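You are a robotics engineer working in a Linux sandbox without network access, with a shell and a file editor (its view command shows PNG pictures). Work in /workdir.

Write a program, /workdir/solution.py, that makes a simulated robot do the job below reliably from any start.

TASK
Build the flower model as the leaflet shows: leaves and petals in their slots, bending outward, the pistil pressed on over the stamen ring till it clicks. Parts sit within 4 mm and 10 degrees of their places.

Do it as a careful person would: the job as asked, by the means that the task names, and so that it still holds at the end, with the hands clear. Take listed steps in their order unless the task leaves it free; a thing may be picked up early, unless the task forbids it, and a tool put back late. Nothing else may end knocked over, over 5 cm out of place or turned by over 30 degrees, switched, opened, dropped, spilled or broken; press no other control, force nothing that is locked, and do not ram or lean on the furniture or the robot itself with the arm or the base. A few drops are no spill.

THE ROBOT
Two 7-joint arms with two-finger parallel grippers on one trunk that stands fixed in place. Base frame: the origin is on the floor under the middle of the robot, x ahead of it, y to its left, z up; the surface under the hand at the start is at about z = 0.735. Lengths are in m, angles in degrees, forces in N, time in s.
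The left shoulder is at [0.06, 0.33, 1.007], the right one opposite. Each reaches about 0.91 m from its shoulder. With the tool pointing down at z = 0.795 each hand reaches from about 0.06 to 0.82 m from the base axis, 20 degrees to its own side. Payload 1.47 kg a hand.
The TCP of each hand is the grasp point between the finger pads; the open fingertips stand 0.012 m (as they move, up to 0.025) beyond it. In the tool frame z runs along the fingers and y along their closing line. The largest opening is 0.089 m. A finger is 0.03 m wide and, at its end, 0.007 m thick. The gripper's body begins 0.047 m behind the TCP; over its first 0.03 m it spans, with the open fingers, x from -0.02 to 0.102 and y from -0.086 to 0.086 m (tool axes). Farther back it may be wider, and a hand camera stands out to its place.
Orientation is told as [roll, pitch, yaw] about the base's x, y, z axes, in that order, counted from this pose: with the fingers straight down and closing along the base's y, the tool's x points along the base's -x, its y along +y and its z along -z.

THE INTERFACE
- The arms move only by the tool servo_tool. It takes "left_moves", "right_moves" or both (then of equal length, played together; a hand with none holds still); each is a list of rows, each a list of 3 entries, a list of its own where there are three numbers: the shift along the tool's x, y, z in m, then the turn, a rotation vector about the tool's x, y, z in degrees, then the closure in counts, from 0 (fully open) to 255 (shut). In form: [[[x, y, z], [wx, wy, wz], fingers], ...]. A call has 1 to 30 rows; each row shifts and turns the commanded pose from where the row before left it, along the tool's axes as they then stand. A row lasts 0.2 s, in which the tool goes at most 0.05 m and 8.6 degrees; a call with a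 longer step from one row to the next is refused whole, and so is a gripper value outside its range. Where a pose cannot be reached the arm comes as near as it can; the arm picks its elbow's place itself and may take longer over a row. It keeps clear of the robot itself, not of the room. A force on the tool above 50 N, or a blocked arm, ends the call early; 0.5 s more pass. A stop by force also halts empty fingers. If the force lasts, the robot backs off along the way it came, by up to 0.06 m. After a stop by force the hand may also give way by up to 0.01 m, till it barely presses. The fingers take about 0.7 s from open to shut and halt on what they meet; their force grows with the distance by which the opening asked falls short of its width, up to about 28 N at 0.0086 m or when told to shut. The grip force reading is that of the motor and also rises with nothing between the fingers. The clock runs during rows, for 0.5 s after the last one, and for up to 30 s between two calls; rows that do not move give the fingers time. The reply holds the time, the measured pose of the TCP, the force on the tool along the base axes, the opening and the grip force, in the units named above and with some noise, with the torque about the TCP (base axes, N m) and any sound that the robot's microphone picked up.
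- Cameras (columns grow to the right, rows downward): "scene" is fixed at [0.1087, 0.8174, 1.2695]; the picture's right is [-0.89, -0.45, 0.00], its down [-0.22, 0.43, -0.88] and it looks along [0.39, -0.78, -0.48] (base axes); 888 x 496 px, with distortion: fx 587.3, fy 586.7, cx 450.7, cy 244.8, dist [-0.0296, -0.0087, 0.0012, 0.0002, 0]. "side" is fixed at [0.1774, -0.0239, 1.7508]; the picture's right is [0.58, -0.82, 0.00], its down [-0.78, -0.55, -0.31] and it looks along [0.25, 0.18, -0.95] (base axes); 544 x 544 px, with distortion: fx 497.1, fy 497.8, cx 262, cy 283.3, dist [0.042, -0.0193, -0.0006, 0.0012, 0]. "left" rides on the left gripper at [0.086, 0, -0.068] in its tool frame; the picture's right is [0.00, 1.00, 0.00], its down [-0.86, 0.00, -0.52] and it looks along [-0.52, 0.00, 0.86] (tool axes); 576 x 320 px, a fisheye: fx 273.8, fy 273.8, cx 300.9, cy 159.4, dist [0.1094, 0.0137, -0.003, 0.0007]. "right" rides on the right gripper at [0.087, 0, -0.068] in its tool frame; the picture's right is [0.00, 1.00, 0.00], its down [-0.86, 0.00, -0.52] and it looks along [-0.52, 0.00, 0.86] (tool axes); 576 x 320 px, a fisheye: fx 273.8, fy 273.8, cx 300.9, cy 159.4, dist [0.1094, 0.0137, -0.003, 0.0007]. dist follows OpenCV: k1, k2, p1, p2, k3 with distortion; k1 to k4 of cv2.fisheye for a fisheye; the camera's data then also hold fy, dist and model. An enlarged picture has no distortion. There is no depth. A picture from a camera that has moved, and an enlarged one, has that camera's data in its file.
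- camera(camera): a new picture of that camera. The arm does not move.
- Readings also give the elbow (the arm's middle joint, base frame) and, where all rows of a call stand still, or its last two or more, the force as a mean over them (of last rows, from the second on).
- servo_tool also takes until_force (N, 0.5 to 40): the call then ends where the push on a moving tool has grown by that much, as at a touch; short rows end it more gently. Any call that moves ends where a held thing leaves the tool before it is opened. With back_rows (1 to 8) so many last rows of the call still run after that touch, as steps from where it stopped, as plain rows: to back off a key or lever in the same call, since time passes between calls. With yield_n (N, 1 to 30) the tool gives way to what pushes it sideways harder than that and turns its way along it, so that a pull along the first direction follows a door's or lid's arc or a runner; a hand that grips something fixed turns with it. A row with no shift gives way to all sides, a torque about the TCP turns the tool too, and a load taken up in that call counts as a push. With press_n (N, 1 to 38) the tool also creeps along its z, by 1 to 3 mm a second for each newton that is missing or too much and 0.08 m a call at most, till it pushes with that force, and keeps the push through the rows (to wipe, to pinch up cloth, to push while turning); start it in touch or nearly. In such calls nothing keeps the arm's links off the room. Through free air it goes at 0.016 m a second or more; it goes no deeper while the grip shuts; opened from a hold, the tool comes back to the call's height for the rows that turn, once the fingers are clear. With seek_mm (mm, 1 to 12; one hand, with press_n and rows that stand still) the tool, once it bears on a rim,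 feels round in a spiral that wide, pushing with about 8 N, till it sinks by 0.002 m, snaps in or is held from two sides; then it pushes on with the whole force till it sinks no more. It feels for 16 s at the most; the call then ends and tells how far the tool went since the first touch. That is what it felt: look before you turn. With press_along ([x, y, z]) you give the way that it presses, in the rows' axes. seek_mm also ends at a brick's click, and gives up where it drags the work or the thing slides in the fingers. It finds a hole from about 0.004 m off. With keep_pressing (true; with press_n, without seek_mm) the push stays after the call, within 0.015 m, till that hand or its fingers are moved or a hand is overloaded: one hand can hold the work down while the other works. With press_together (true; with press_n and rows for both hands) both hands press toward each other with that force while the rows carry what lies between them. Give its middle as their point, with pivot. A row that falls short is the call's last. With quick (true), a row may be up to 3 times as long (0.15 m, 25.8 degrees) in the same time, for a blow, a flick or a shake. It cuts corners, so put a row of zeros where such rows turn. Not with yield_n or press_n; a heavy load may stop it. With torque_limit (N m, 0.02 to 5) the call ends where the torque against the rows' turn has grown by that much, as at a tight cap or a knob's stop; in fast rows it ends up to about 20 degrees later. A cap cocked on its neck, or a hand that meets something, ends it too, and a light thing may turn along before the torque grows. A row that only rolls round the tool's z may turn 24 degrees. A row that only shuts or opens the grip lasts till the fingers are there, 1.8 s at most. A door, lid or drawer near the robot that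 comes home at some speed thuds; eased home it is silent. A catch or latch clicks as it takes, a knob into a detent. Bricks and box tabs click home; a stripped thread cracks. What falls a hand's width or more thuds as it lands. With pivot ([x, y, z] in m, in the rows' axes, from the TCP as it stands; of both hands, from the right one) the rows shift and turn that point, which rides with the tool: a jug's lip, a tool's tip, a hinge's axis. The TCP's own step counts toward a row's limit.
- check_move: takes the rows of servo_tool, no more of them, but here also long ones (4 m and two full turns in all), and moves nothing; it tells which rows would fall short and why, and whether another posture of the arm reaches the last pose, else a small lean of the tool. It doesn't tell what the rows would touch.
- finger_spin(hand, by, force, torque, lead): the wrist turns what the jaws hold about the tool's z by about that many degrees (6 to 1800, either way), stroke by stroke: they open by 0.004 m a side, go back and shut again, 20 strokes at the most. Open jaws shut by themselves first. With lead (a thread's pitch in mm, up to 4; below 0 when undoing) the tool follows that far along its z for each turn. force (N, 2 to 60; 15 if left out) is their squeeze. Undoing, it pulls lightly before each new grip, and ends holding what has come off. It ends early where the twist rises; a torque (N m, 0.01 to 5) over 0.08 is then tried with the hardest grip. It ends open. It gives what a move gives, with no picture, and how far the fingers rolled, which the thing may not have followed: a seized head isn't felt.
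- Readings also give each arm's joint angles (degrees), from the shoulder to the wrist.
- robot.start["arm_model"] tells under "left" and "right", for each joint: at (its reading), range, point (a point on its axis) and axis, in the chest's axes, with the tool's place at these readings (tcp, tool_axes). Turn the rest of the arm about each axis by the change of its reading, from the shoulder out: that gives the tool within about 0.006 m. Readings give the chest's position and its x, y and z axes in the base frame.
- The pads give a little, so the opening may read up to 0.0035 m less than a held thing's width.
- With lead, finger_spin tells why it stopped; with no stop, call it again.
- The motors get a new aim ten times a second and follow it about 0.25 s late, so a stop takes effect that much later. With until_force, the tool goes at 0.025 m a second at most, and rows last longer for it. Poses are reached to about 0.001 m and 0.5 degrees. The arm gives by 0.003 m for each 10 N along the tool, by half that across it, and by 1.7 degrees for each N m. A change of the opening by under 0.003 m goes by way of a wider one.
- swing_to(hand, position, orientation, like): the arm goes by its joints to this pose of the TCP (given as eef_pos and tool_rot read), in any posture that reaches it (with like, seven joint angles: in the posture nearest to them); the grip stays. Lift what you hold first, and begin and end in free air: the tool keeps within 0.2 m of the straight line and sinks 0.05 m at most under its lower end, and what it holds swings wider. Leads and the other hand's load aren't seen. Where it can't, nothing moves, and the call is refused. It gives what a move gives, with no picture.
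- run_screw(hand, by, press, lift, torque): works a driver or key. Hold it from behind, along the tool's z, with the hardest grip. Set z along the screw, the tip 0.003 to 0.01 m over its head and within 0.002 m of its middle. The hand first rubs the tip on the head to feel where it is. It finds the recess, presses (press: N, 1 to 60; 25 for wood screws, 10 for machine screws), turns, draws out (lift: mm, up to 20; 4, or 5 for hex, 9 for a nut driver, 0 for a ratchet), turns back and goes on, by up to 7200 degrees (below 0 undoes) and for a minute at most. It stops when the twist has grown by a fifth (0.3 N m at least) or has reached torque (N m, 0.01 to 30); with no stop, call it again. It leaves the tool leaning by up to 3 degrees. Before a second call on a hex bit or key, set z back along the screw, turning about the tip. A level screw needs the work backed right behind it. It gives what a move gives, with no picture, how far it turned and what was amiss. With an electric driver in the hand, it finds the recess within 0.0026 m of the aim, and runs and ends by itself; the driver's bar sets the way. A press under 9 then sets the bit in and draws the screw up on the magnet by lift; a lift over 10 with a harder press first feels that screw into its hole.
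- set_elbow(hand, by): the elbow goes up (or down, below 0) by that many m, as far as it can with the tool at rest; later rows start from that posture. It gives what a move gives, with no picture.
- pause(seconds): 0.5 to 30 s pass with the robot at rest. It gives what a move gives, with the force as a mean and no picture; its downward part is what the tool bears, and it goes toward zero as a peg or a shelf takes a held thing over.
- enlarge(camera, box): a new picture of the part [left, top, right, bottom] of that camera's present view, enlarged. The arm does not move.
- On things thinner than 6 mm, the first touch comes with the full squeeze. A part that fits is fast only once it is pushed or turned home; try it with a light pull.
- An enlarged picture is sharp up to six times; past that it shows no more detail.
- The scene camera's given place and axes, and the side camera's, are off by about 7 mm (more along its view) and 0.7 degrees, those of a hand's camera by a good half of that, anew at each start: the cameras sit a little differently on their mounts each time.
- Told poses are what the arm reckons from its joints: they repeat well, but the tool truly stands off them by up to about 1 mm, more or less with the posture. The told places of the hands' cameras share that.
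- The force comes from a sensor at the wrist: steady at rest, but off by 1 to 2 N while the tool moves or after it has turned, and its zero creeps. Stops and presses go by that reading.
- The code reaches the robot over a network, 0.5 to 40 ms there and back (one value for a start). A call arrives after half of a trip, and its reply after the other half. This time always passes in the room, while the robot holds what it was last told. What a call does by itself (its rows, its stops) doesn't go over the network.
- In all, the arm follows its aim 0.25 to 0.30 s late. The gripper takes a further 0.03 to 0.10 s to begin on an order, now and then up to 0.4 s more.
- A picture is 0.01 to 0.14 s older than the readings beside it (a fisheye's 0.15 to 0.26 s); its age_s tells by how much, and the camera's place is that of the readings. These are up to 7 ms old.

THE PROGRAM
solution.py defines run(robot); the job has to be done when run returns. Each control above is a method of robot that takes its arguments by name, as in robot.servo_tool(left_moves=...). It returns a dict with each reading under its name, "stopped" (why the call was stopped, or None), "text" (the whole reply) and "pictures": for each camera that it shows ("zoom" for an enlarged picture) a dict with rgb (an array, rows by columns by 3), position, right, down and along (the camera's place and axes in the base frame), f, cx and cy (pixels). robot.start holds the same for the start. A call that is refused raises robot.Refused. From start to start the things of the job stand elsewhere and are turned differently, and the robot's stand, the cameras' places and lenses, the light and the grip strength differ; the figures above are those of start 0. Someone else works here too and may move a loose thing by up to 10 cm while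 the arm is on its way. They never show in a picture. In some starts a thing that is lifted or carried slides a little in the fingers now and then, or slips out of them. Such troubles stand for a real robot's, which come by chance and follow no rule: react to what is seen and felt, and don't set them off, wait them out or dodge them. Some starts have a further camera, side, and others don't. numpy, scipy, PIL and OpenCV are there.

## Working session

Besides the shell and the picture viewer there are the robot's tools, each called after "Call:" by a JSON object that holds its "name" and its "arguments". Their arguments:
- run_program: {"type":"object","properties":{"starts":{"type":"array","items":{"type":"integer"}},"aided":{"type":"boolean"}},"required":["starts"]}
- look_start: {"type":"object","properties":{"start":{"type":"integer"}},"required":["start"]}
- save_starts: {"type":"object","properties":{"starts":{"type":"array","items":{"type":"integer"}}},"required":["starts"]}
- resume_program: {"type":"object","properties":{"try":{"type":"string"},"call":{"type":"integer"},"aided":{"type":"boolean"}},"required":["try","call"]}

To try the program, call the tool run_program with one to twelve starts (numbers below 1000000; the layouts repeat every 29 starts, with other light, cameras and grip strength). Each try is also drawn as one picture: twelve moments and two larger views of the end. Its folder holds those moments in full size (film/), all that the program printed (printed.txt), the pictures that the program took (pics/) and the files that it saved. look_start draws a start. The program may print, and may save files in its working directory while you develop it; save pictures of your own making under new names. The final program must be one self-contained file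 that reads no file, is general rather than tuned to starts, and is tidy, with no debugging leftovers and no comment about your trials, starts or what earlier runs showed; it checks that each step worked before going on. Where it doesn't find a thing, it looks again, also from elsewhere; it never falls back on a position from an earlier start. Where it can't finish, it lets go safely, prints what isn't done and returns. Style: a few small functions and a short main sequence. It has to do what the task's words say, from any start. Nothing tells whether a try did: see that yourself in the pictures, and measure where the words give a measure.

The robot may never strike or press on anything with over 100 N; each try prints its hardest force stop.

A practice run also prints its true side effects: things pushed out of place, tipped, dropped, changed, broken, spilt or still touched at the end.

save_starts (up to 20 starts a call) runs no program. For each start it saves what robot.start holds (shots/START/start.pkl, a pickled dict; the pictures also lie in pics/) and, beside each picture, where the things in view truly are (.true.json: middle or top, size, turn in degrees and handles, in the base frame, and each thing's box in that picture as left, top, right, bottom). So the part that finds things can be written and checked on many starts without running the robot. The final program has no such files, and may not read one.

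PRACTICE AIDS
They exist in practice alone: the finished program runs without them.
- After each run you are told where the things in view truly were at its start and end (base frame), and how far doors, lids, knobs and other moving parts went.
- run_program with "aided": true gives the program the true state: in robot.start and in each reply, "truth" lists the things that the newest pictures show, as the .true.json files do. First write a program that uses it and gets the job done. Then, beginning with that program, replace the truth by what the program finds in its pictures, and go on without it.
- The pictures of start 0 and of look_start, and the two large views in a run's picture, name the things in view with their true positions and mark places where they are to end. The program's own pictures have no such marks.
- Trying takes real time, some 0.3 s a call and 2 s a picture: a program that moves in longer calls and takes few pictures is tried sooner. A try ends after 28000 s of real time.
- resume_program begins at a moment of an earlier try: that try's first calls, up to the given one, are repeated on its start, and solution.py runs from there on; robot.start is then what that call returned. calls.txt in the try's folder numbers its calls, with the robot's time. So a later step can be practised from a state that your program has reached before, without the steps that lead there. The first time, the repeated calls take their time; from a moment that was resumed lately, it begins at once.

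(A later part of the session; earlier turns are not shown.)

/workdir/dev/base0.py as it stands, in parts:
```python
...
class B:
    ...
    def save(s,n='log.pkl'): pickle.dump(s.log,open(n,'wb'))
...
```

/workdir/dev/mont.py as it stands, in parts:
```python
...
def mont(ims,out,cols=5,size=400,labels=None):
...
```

View /tmp/a.png

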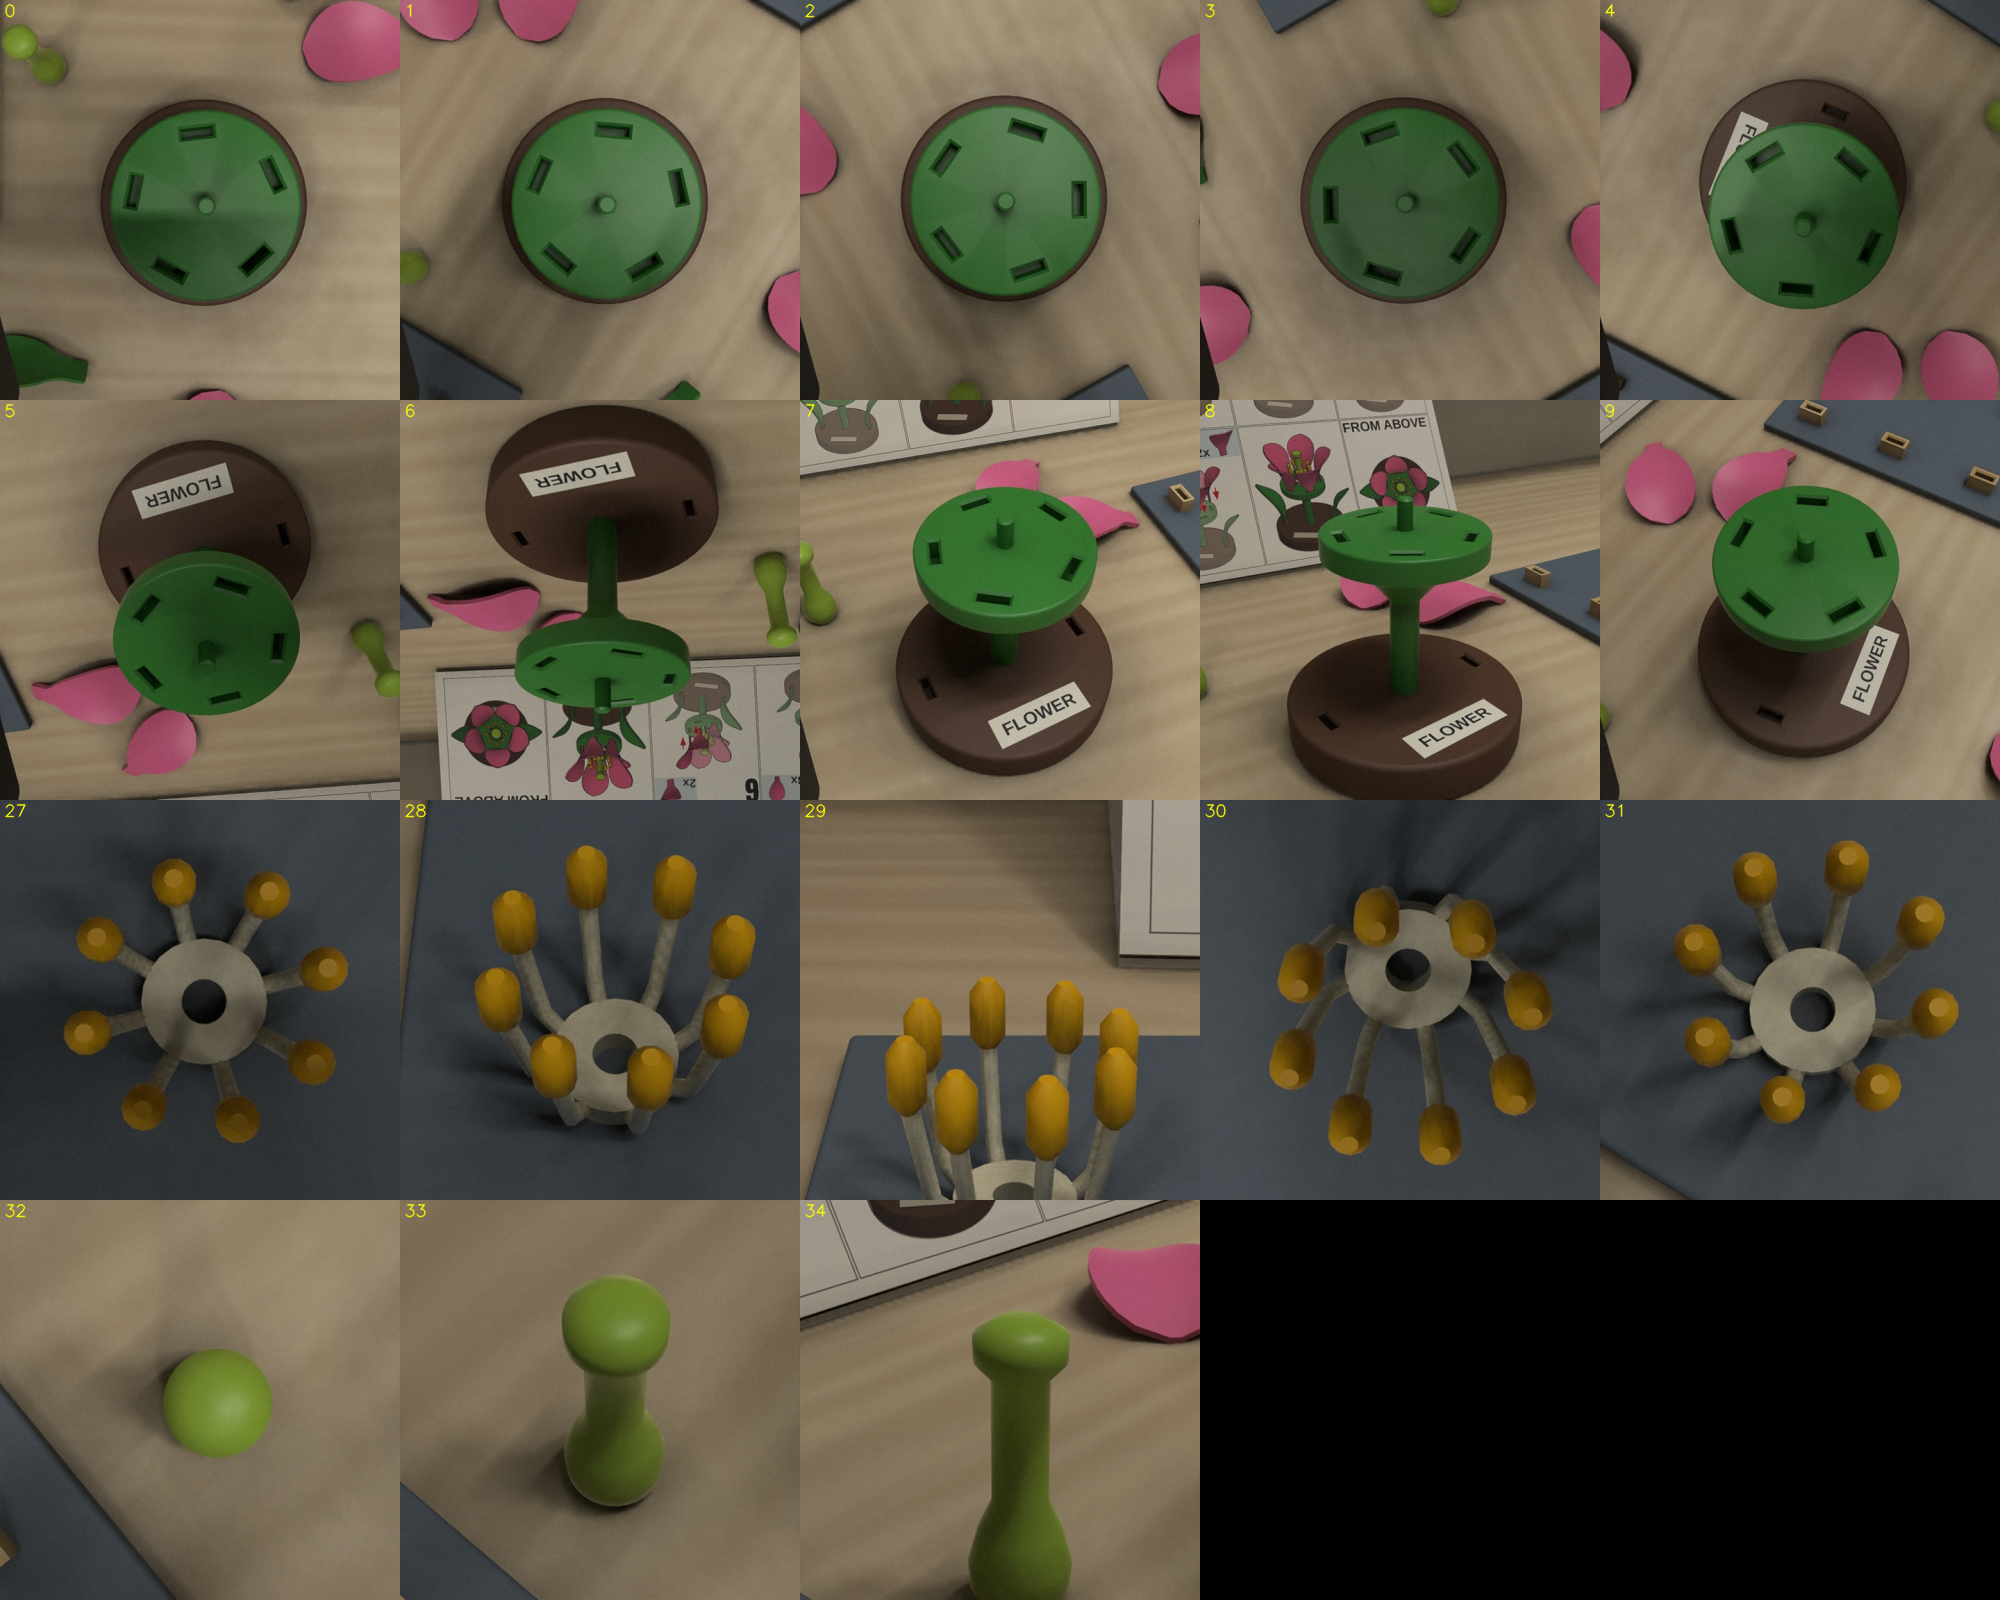

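View /tmp/b.png

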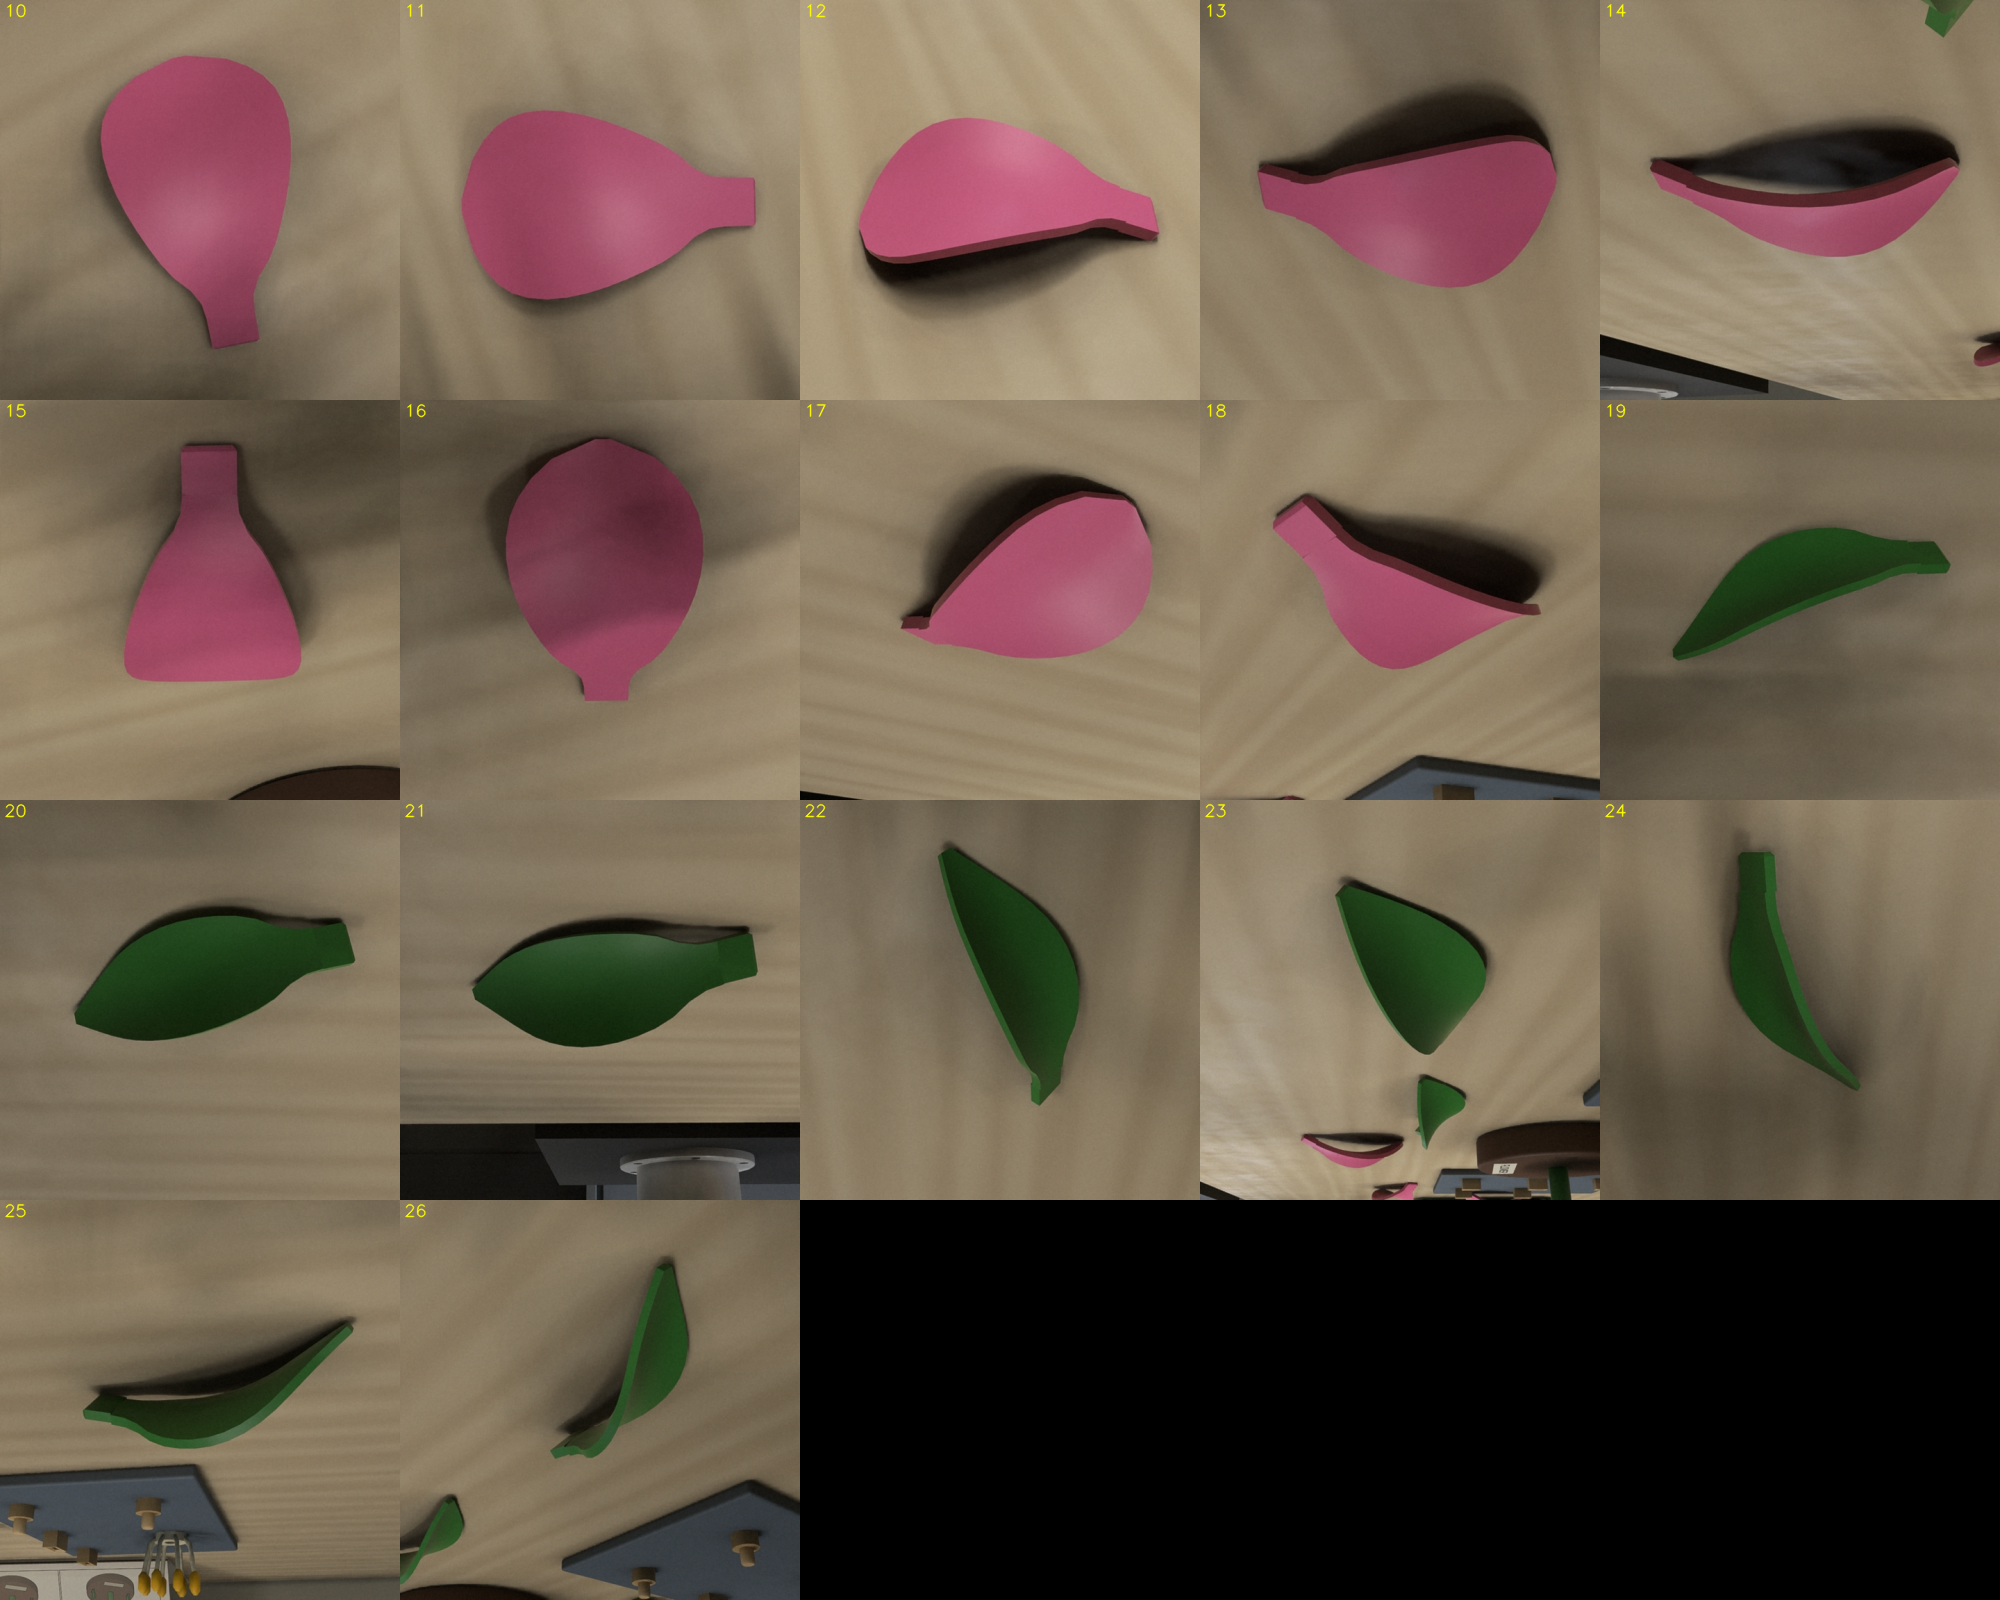

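```bash
cd /workdir; cat > dev/sil.py <<'E'
import numpy as np, cv2, pickle
from scipy.spatial.transform import Rotation as Rot
from scipy.ndimage import map_coordinates
def pose(p=(0,0,0),R=np.eye(3)):
    T=np.eye(4); T[:3,:3]=R; T[:3,3]=p; return T
def twist(v): return pose(v[:3],Rot.from_rotvec(v[3:6]).as_matrix())
def app(T,P): return P@T[:3,:3].T+T[:3,3]
inv=np.linalg.inv
class Mesh:
    """closed tubes: list of grids (rings x points x 3)"""
    def __init__(s,grids):
        V=[];F=[];n=0
        for g in grids:
            g=np.concatenate([np.broadcast_to(g[0].mean(0),g[:1].shape),g,np.broadcast_to(g[-1].mean(0),g[:1].shape)])
            i=np.arange(g.shape[0]*g.shape[1]).reshape(g.shape[:2])+n; j=np.roll(i,-1,1)
            F.append(np.stack([i[:-1],j[:-1],j[1:],i[1:]],-1).reshape(-1,4)); V.append(g.reshape(-1,3)); n+=i.size
        s.V=np.concatenate(V); s.F=np.concatenate(F)
        E=np.sort(np.stack([s.F,np.roll(s.F,-1,1)],-1).reshape(-1,2),1); key=E[:,0]*n+E[:,1]
        o=np.argsort(key,kind='stable'); same=np.nonzero(key[o][1:]==key[o][:-1])[0]
        s.E=E[o[same]]; s.EF=np.stack([o[same]//4,o[same+1]//4],1)
        s.E=np.stack([s.F,np.roll(s.F,-1,1)],-1).reshape(-1,2)[o[same]]
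def verts(grids):
    return np.concatenate([np.concatenate([np.broadcast_to(g[0].mean(0),g[:1].shape),g,np.broadcast_to(g[-1].mean(0),g[:1].shape)]).reshape(-1,3) for g in grids])
def camT(pic):
    R=np.array([pic['right'],pic['down'],pic['along']]).T; u,_,vt=np.linalg.svd(R); return pose(pic['position'],u@vt)
def px(pic,Q): return Q[...,:2]/Q[...,2:]*pic['f']+[pic['cx'],pic['cy']]
def render(pic,m,T):
    uv=px(pic,app(T,m.V)); img=np.zeros(pic['rgb'].shape[:2],np.uint8)
    for q in np.round(uv[m.F]*16).astype(np.int32): cv2.fillConvexPoly(img,q,1,8,4)
    return img
def outline(pic,m,T):
    uv=px(pic,app(T,m.V)); q=uv[m.F]; a=q[:,2]-q[:,0]; b=q[:,3]-q[:,1]
    sg=np.sign(a[:,0]*b[:,1]-a[:,1]*b[:,0])
    k=np.nonzero(sg[m.EF[:,0]]*sg[m.EF[:,1]]<0)[0]; E=m.E[k]
    d=uv[E[:,1]]-uv[E[:,0]]; L=np.linalg.norm(d,axis=1)+1e-9
    n=np.stack([d[:,1],-d[:,0]],1)/L[:,None]*sg[m.EF[k,0]][:,None]
    mid=uv[E].mean(1); img=render(pic,m,T)
    ok=(samp(img,mid+2*n,0,1)==0)&(L>0.7)
    return E[ok],n[ok],L[ok]
def samp(img,uv,order=1,c=0): return map_coordinates(img,[uv[...,1],uv[...,0]],order=order,cval=c)
def sdf(mask):
    m=mask.astype(np.uint8)
    return cv2.GaussianBlur(np.where(m>0,0.5-cv2.distanceTransform(m,2,5),cv2.distanceTransform(1-m,2,5)-0.5),(0,0),0.8)
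def mask(pic,kind):
    f=cv2.GaussianBlur(pic['rgb'].astype(np.float32),(0,0),0.6); r,g,b=f.transpose(2,0,1); s=r+g+b+15
    if kind=='pink': m=(r-g)/s>0.17
    if kind=='green': m=((g-r)/s>0.06)&(g>1.25*r)
    if kind=='leaf': m=((g-r)/s>0.04)
    if kind=='lime': m=((g-r)/s>0.0)&((g-b)/s>0.17)
    if kind=='orange': m=((r-b)/s>0.33)
    if kind=='label':
        m=(b>85)&(r>g); 
    return m
def fit(views,shape,x0,place,steps,iters=25,prior=None,verbose=True,c0=30):
    """shape(x,k)->grids ; place(x,k)->object-to-camera; views: (pic,sdf)"""
    x=np.array(x0,float); steps=np.array(steps,float); free=np.nonzero(steps)[0]
    for it in range(iters):
        c=max(1.0,c0*0.7**it); J=[];r=[];W=[];per=[]
        for k,(pic,D) in enumerate(views):
            m=Mesh(shape(x,k)); T=place(x,k); E,n,L=outline(pic,m,T)
            u=px(pic,app(T,m.V[E].mean(1))); res=samp(D,u,1,99)
            Jk=np.zeros((len(u),len(free)))
            for a,i in enumerate(free):
                y=x.copy(); y[i]+=steps[i]*1e-3
                Jk[:,a]=((px(pic,app(place(y,k),verts(shape(y,k))[E].mean(1)))-u)*n).sum(1)*1e3
            J.append(Jk); r.append(res); W.append(np.minimum(L,10)/10/(1+(res/c)**2)**2); per.append((np.round(np.median(abs(res)),2).item(),np.round(np.mean(abs(res)<1.5),2).item()))
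        J=np.concatenate(J);r=np.concatenate(r);W=np.concatenate(W)
        H=J.T@(J*W[:,None])+np.eye(len(free)); g=J.T@(W*r)+((x-x0)[free]/steps[free])
        x[free]-=np.linalg.solve(H+np.eye(len(free))*c*c*0.3,g)*steps[free]
    if verbose: print([(round(a,2),b) for a,b in per])
    sd=np.zeros(len(x)); sd[free]=np.sqrt(np.diag(inv(H)))*steps[free]
    return x,sd
def draw(pic,m,T,img=None,col=(0,255,255)):
    img=pic['rgb'].copy() if img is None else img
    E,n,L=outline(pic,m,T); uv=px(pic,app(T,m.V))
    for e in E: cv2.line(img,tuple(np.round(uv[e[0]]*16).astype(int)),tuple(np.round(uv[e[1]]*16).astype(int)),col,1,cv2.LINE_AA,4)
    return img
def lathe(prof,n=48,c=(0,0)):
    prof=np.array(prof,float); a=np.arange(n)*2*np.pi/n
    return np.stack([prof[:,:1]*np.cos(a)+c[0],prof[:,:1]*np.sin(a)+c[1],prof[:,1:]+0*a],-1)/1000
def rz(a): return Rot.from_euler('z',a,degrees=True).as_matrix()
E
cat > dev/fit_stand.py <<'E'
import sys; sys.path.insert(0,'dev')
from sil import *; from mont import mont
np.set_printoptions(precision=3,suppress=True,linewidth=200)
L=pickle.load(open('runs/004_start0/log.pkl','rb'))
pics=[r['pic'] for r in L if r['tag']=='stand']
def labmask(p):
    m=mask(p,'label').astype(np.uint8)
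    n,lab,st,_=cv2.connectedComponentsWithStats(m,connectivity=4)
    T=inv(camT(p))@pose([.572,.096,.735],rz(-83)); u=px(p,app(T,np.array([[x,-0.04,0.022] for x in np.linspace(-.02,.02,20)])))
    ids=samp(lab,u,0); k=np.bincount(ids[ids>0]).argmax()
    out=np.zeros_like(m); cv2.fillConvexPoly(out,cv2.convexHull(cv2.findNonZero((lab==k).astype(np.uint8))),1); return out
views=[(p,sdf(mask(p,'green'))) for p in pics]+[(p,sdf(labmask(p))) for p in pics[5:]]
def brown(p):
    f=cv2.GaussianBlur(p['rgb'].astype(np.float32),(0,0),0.8); r,g,b=f.transpose(2,0,1)
    return ((r-g)/(r+g+b+15)>0.10)&(r<110)
views+=[(p,sdf(brown(p))) for p in pics]
N=len(pics)
names='x y z yaw cx cy cz rx ry rz  R ztop zbot bev rstem rpeg  ly lw lh lz lx Rb bb'.split()
x0=[.572,.096,.735,-83,0,0,0,0,0,0, 43,119,106,1.5,8,4, -40,30,9,22,0, 66,2]
st=[.005,.005,.003,2,.005,.005,.005,.01,.01,.01, 3,3,3,1,1,1, 3,3,3,3,1, 1,1]
def shape(x,k):
    R,zt,zb,bv,rs,rp,ly,lw,lh,lz,lx,Rb,bb=x[10:]
    if k<N: return [lathe([(rs,z) for z in np.linspace(lz,88,10)]+[(16,zb-2),(R-bv,zb),(R-bv*.3,zb+bv*.3),(R,zb+bv),(R,zt-bv),(R-bv*.3,zt-bv*.3),(R-bv,zt),(rp,zt),(rp,126),(rp,133),(rp-1,134)],64)]
    if k>=N+5: return [lathe([(Rb-bb,0),(Rb,bb),(Rb,lz-bb),(Rb-.3*bb,lz-.3*bb),(Rb-bb,lz)],64)]
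    t=np.linspace(-1,1,9)[:-1]; o=np.ones(8)
    ring=np.stack([np.r_[t,o,-t,-o]*lw+lx,np.r_[-o,t,o,-t]*lh+ly,np.zeros(32)+lz],-1)
    return [np.stack([ring-[0,0,.05],ring])/1000]
def place(x,k): return inv(camT(views[k][0])@twist(x[4:10]))@pose(x[:3],rz(x[3]))
x,sd=fit(views,shape,x0,place,st,iters=18,c0=15)
for n,a,b in zip(names,x,sd): print(n,round(a,5),round(b,5))
np.save('dev/cal0.npy',x[4:10])
ims=[]
for k in range(N):
    im=draw(pics[k],Mesh(shape(x,k)),place(x,k)); draw(pics[k],Mesh(shape(x,N)),place(x,k),im); draw(pics[k],Mesh(shape(x,N+5)),place(x,k),im); ims.append(im)
def rect(k,z,half,c=(0,0)):
    g=(np.arange(600)-299.5)/600*2*half; X,Y=np.meshgrid(g+c[0],-g+c[1]); u=px(pics[k],app(place(x,k),np.stack([X,Y,X*0+z],-1)/1000)).astype(np.float32)
    return np.clip(cv2.remap(pics[k]['rgb'],u[...,0],u[...,1],cv2.INTER_CUBIC)*1.8,0,255).astype(np.uint8)
mont([ims[5],ims[8],rect(2,x[11],50),rect(9,x[11],15,(0,33)),rect(7,x[19],75),rect(9,x[19],15,(-50,0))],'/tmp/a.png',3,600)
E
python3 dev/fit_stand.py
```

```text
[(3.2, 0.22), (0.44, 1.0), (0.2, 1.0), (0.45, 1.0), (0.23, 1.0), (0.79, 0.86), (0.53, 0.78), (0.56, 0.85), (0.47, 0.77), (0.38, 0.85), (0.72, 1.0), (0.3, 1.0), (0.46, 1.0), (0.19, 1.0), (0.23, 0.94), (1.31, 0.52), (0.95, 0.66), (0.71, 0.92), (1.01, 0.67), (1.85, 0.45), (1.54, 0.49), (0.66, 0.84), (1.5, 0.5), (0.52, 0.84), (2.49, 0.37)]
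x 0.57184 3e-05
y 0.0965 2e-05
z 0.73477 0.00039
yaw -83.29758 0.19451
cx -0.00234 0.00014
cy 0.00273 0.00013
cz -4e-05 0.00132
rx 0.00861 0.00044
ry 0.00175 0.0005
rz 0.00167 0.00081
R 42.98236 0.2133
ztop 119.09453 0.55432
zbot 106.14953 0.55553
bev 1.95441 0.29631
rstem 7.63401 0.08405
rpeg 4.71676 0.70218
ly -43.97604 0.22499
lw 28.41474 0.15366
lh 9.3969 0.07213
lz 24.93478 0.32716
lx 0.22087 0.17064
Rb 64.46585 0.32005
bb 1.45489 0.26528
```

View /tmp/a.png

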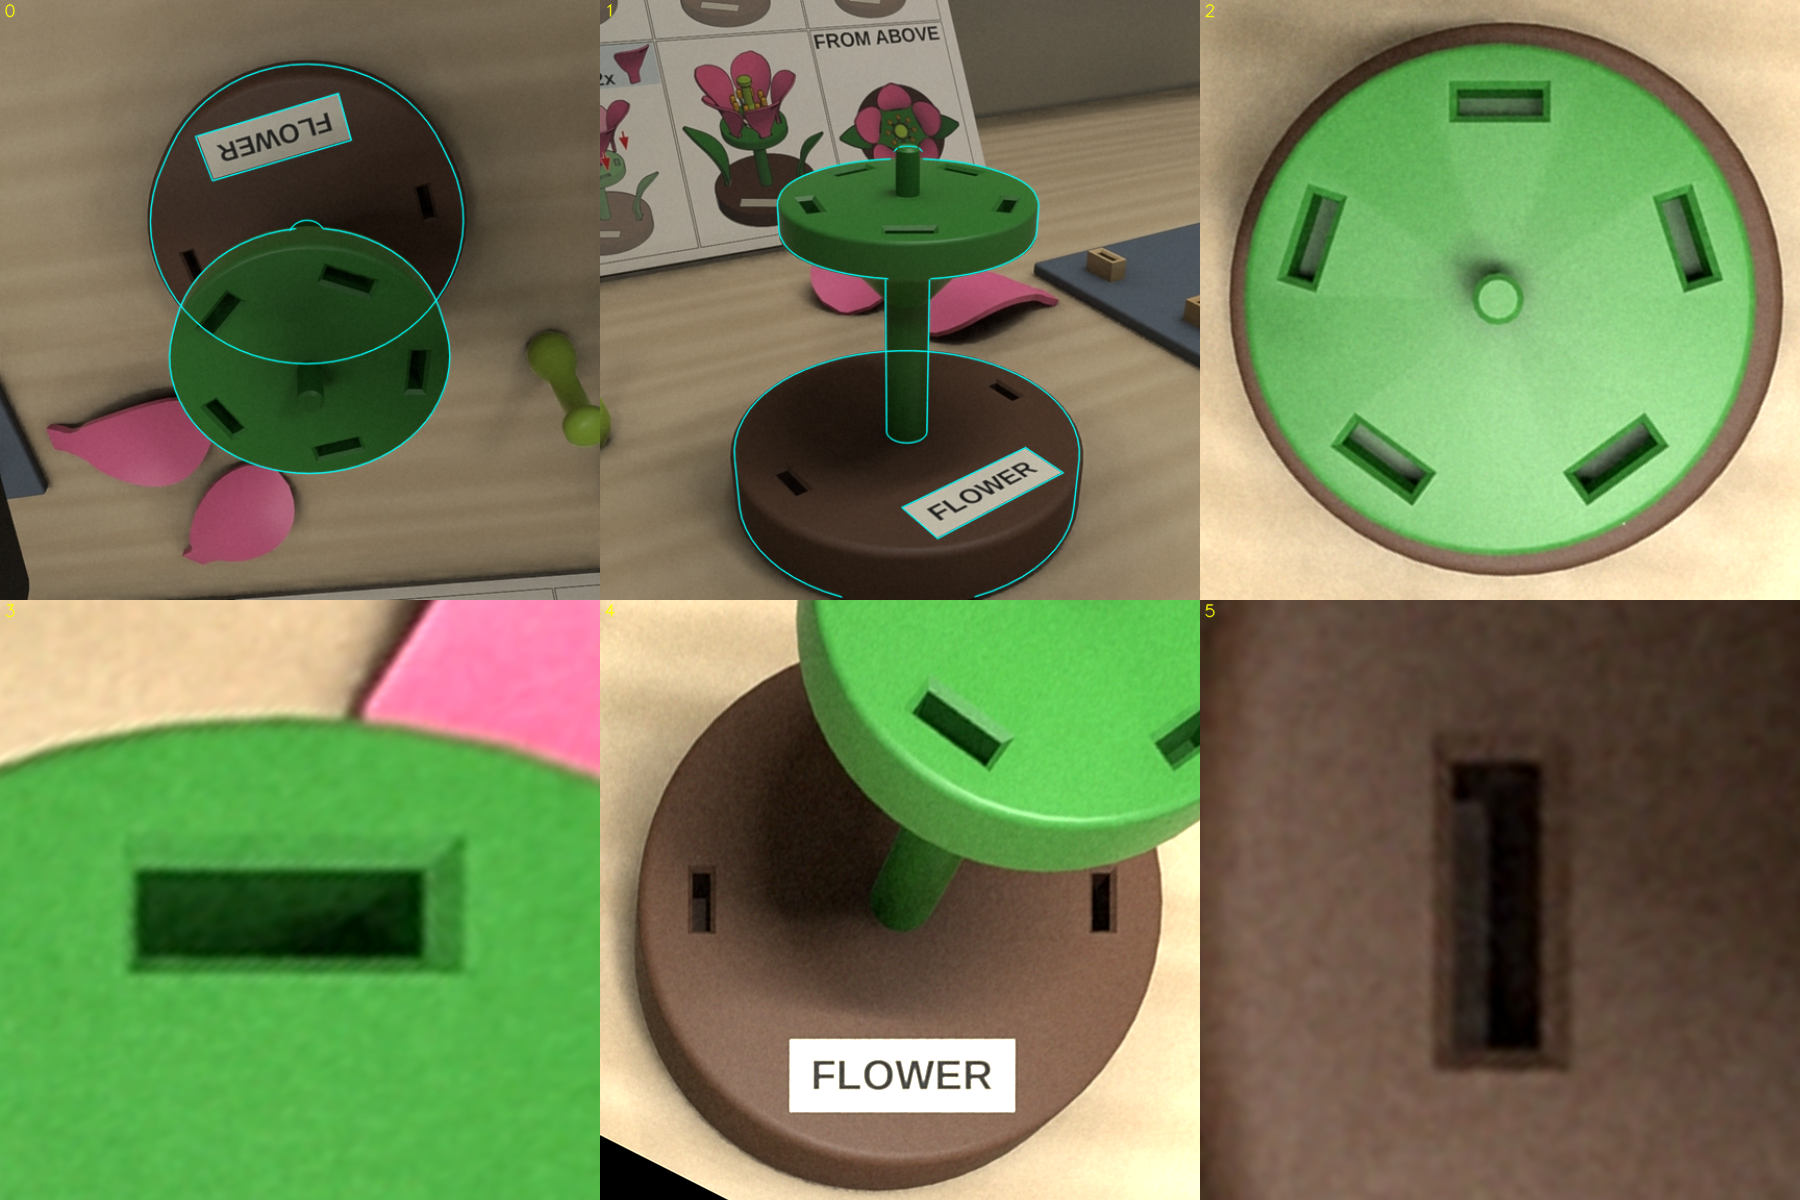

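```bash
cd /workdir; cat > dev/fit_blade.py <<'E'
import sys; sys.path.insert(0,'dev')
from sil import *; from mont import mont
from scipy.interpolate import CubicSpline
np.set_printoptions(precision=3,suppress=True,linewidth=200)
kind=sys.argv[1]
L=pickle.load(open('runs/004_start0/log.pkl','rb')); cal=np.load('dev/cal0.npy')
pics=[r['pic'] for r in L if r['tag']==kind]
def big(m):
    n,lab,st,_=cv2.connectedComponentsWithStats(m.astype(np.uint8)); m=(lab==1+st[1:,4].argmax()).astype(np.uint8)
    cs,_=cv2.findContours(m,cv2.RETR_EXTERNAL,1); return cv2.drawContours(m,cs,-1,1,-1)
views=[(p,sdf(big(mask(p,'pink' if kind=='petal' else 'leaf')))) for p in pics]
NS=17
def blade(tw,tt,tl,Lb,th,a0,a1,a2,c0,c1,c2,W):
    t=np.linspace(0,1,NS); f=np.linspace(0,1,161); ang=np.radians(a0+a1*f+a2*f*f)
    mid=(ang[1:]+ang[:-1])/2
    X=np.interp(t,f,np.r_[0,np.cumsum(np.sin(mid))])*Lb/160; Z=tl+np.interp(t,f,np.r_[0,np.cumsum(np.cos(mid))])*Lb/160; A=np.interp(t,f,ang)
    X=np.r_[0,0,0,X];Z=np.r_[0,tl/2,tl-.01,Z];A=np.r_[0,0,0,A];W=np.r_[tw,tw,tw,W];C=np.r_[0,0,0,c0+c1*(t-.5)+c2*(t-.5)**2];H=np.r_[tt,tt,tt,th+0*t]/2
    v=np.linspace(-1,1,9); v,sd=np.r_[v,v[::-1]],np.r_[np.ones(9),-np.ones(9)]
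    y=W[:,None]*v; d=sd*H[:,None]-C[:,None]*y*y/1000
    return [np.stack([X[:,None]+d*np.cos(A)[:,None],y,Z[:,None]-d*np.sin(A)[:,None]],-1)/1000]
t=np.linspace(0,1,NS)
if kind=='petal':
    sh=[6.5,3,10,78,3,5,45,0,8,0,0]; W=np.interp(t,[0,.08,.3,.6,.8,.93,1],[6.5,7,18,25.5,23,14,2])
    R=rz(-19)@Rot.from_euler('y',66,degrees=True).as_matrix(); c=np.array([.402,.097,.737])-R@[.0175,0,.04]
else:
    sh=[6.5,3,10,97,3,3,50,0,10,0,0]; W=np.interp(t,[0,.08,.3,.5,.7,.9,1],[6.5,7,16,18.5,16,7,1.5])
    R=None
    best=1e9
    for az in range(0,360,10):
      for ro in (-55,55):
        Rr=rz(az)@Rot.from_euler('y',76,degrees=True).as_matrix()@rz(ro); cc=np.array([.445,.41,.74])-Rr@[.0205,0,.0475]
        m=Mesh(blade(*sh,W)); e=sum(np.sum(render(p,m,inv(camT(p)@twist(cal))@pose(cc,Rr))!=(D<0)) for p,D in views[:4])
        if e<best: best,R,c=e,Rr,cc
T0=pose(c,R); N=len(pics)
x0=np.r_[np.zeros(6),sh,W,np.zeros(2*N)]
st=np.r_[[.005]*3,[.1]*3,1,1,.3,5,1,10,20,20,5,5,5,[3]*NS,[.0003]*2*N]
shape=lambda x,k: blade(*x[6:17],x[17:17+NS])
place=lambda x,k: pose([*x[17+NS+2*k:17+NS+2*k+2],0])@inv(camT(pics[k])@twist(cal))@T0@twist(x[:6])
x,sd=fit(views,shape,x0,place,st,iters=22,c0=30)
print('tw,tt,tl,Lb,th,a0,a1,a2,c0,c1,c2',x[6:17],sd[6:17]); print(x[17:17+NS]); print(x[17+NS:]*1000)
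V=verts(shape(x,0)); print('bbox',V.min(0)*1e3,V.max(0)*1e3); T=T0@twist(x[:6]); print(T,'centre',app(T,(V.min(0)+V.max(0))/2),'zrange',app(T,V)[:,2].min(),app(T,V)[:,2].max(),'tilt',np.degrees(np.arccos(T[2,2])))
mont([draw(pics[k],Mesh(shape(x,k)),place(x,k)) for k in ([1,2,4,8] if kind=='petal' else [0,1,5,6])],f'/tmp/{kind}.png',4,480)
E
python3 dev/fit_blade.py petal & python3 dev/fit_blade.py leaf > /tmp/l.txt; wait; cat /tmp/l.txt; python3 -c "
import cv2,numpy as np
cv2.imwrite('/tmp/a.png',np.vstack([cv2.imread('/tmp/petal.png'),cv2.imread('/tmp/leaf.png')]))"
```

```text
[(0.22, 1.0), (0.14, 1.0), (0.31, 0.91), (0.27, 0.91), (0.5, 0.77), (0.94, 0.71), (0.22, 0.98), (0.48, 0.75), (0.51, 0.8)]
tw,tt,tl,Lb,th,a0,a1,a2,c0,c1,c2 [ 7.061  3.7   10.108 79.828  3.592  1.513 50.197 10.669  8.577 -5.234 -7.002] [0.048 0.146 0.231 0.352 0.133 1.724 6.194 6.452 0.604 1.708 3.064]
[ 6.999  7.396  8.889 12.934 15.979 18.234 20.321 22.303 23.899 25.076 25.757 25.641 24.63  22.343 18.491 13.075  2.224]
[ 0.119  0.028 -0.072  0.291 -0.029  0.65   0.216  0.233 -0.176 -0.118 -0.332  0.078 -0.015 -0.075 -0.073  0.112 -0.181  0.37 ]
bbox [ -2.258 -25.757   0.   ] [39.047 25.757 77.551]
[[ 0.418  0.326  0.848  0.362]
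 [-0.147  0.945 -0.291  0.112]
 [-0.896 -0.003  0.443  0.737]
 [ 0.     0.     0.     1.   ]] centre [0.403 0.098 0.738] zrange 0.7347724065087091 0.7558396876788803 tilt 63.700363560550606
[(0.41, 0.91), (0.27, 0.89), (0.61, 0.69), (0.36, 0.95), (0.55, 0.76), (0.36, 0.87), (0.49, 0.79), (0.82, 0.62)]
tw,tt,tl,Lb,th,a0,a1,a2,c0,c1,c2 [  7.381   3.566   9.977  96.548   3.032  -6.487  87.648 -33.821  14.344  -1.093  -7.125] [0.114 0.184 0.232 0.307 0.1   1.63  5.35  5.496 0.734 2.731 4.149]
[ 7.705  7.488  9.01  12.711 15.587 17.024 18.245 18.848 18.809 18.425 17.219 15.798 13.549 11.005  8.421  5.204  2.504]
[-0.188  0.229 -0.123 -0.181  0.03  -0.217 -0.002  0.077  0.005 -0.376  0.337 -0.008 -0.118  0.425 -0.113  0.24 ]
bbox [ -3.312 -18.848   0.   ] [41.989 18.848 94.584]
[[-0.763 -0.645 -0.053  0.462]
 [ 0.118 -0.219  0.969  0.363]
 [-0.636  0.732  0.243  0.742]
 [ 0.     0.     0.     1.   ]] centre [0.445 0.411 0.741] zrange 0.7349646163376495 0.7673449301845333 tilt 75.93321751738985
```

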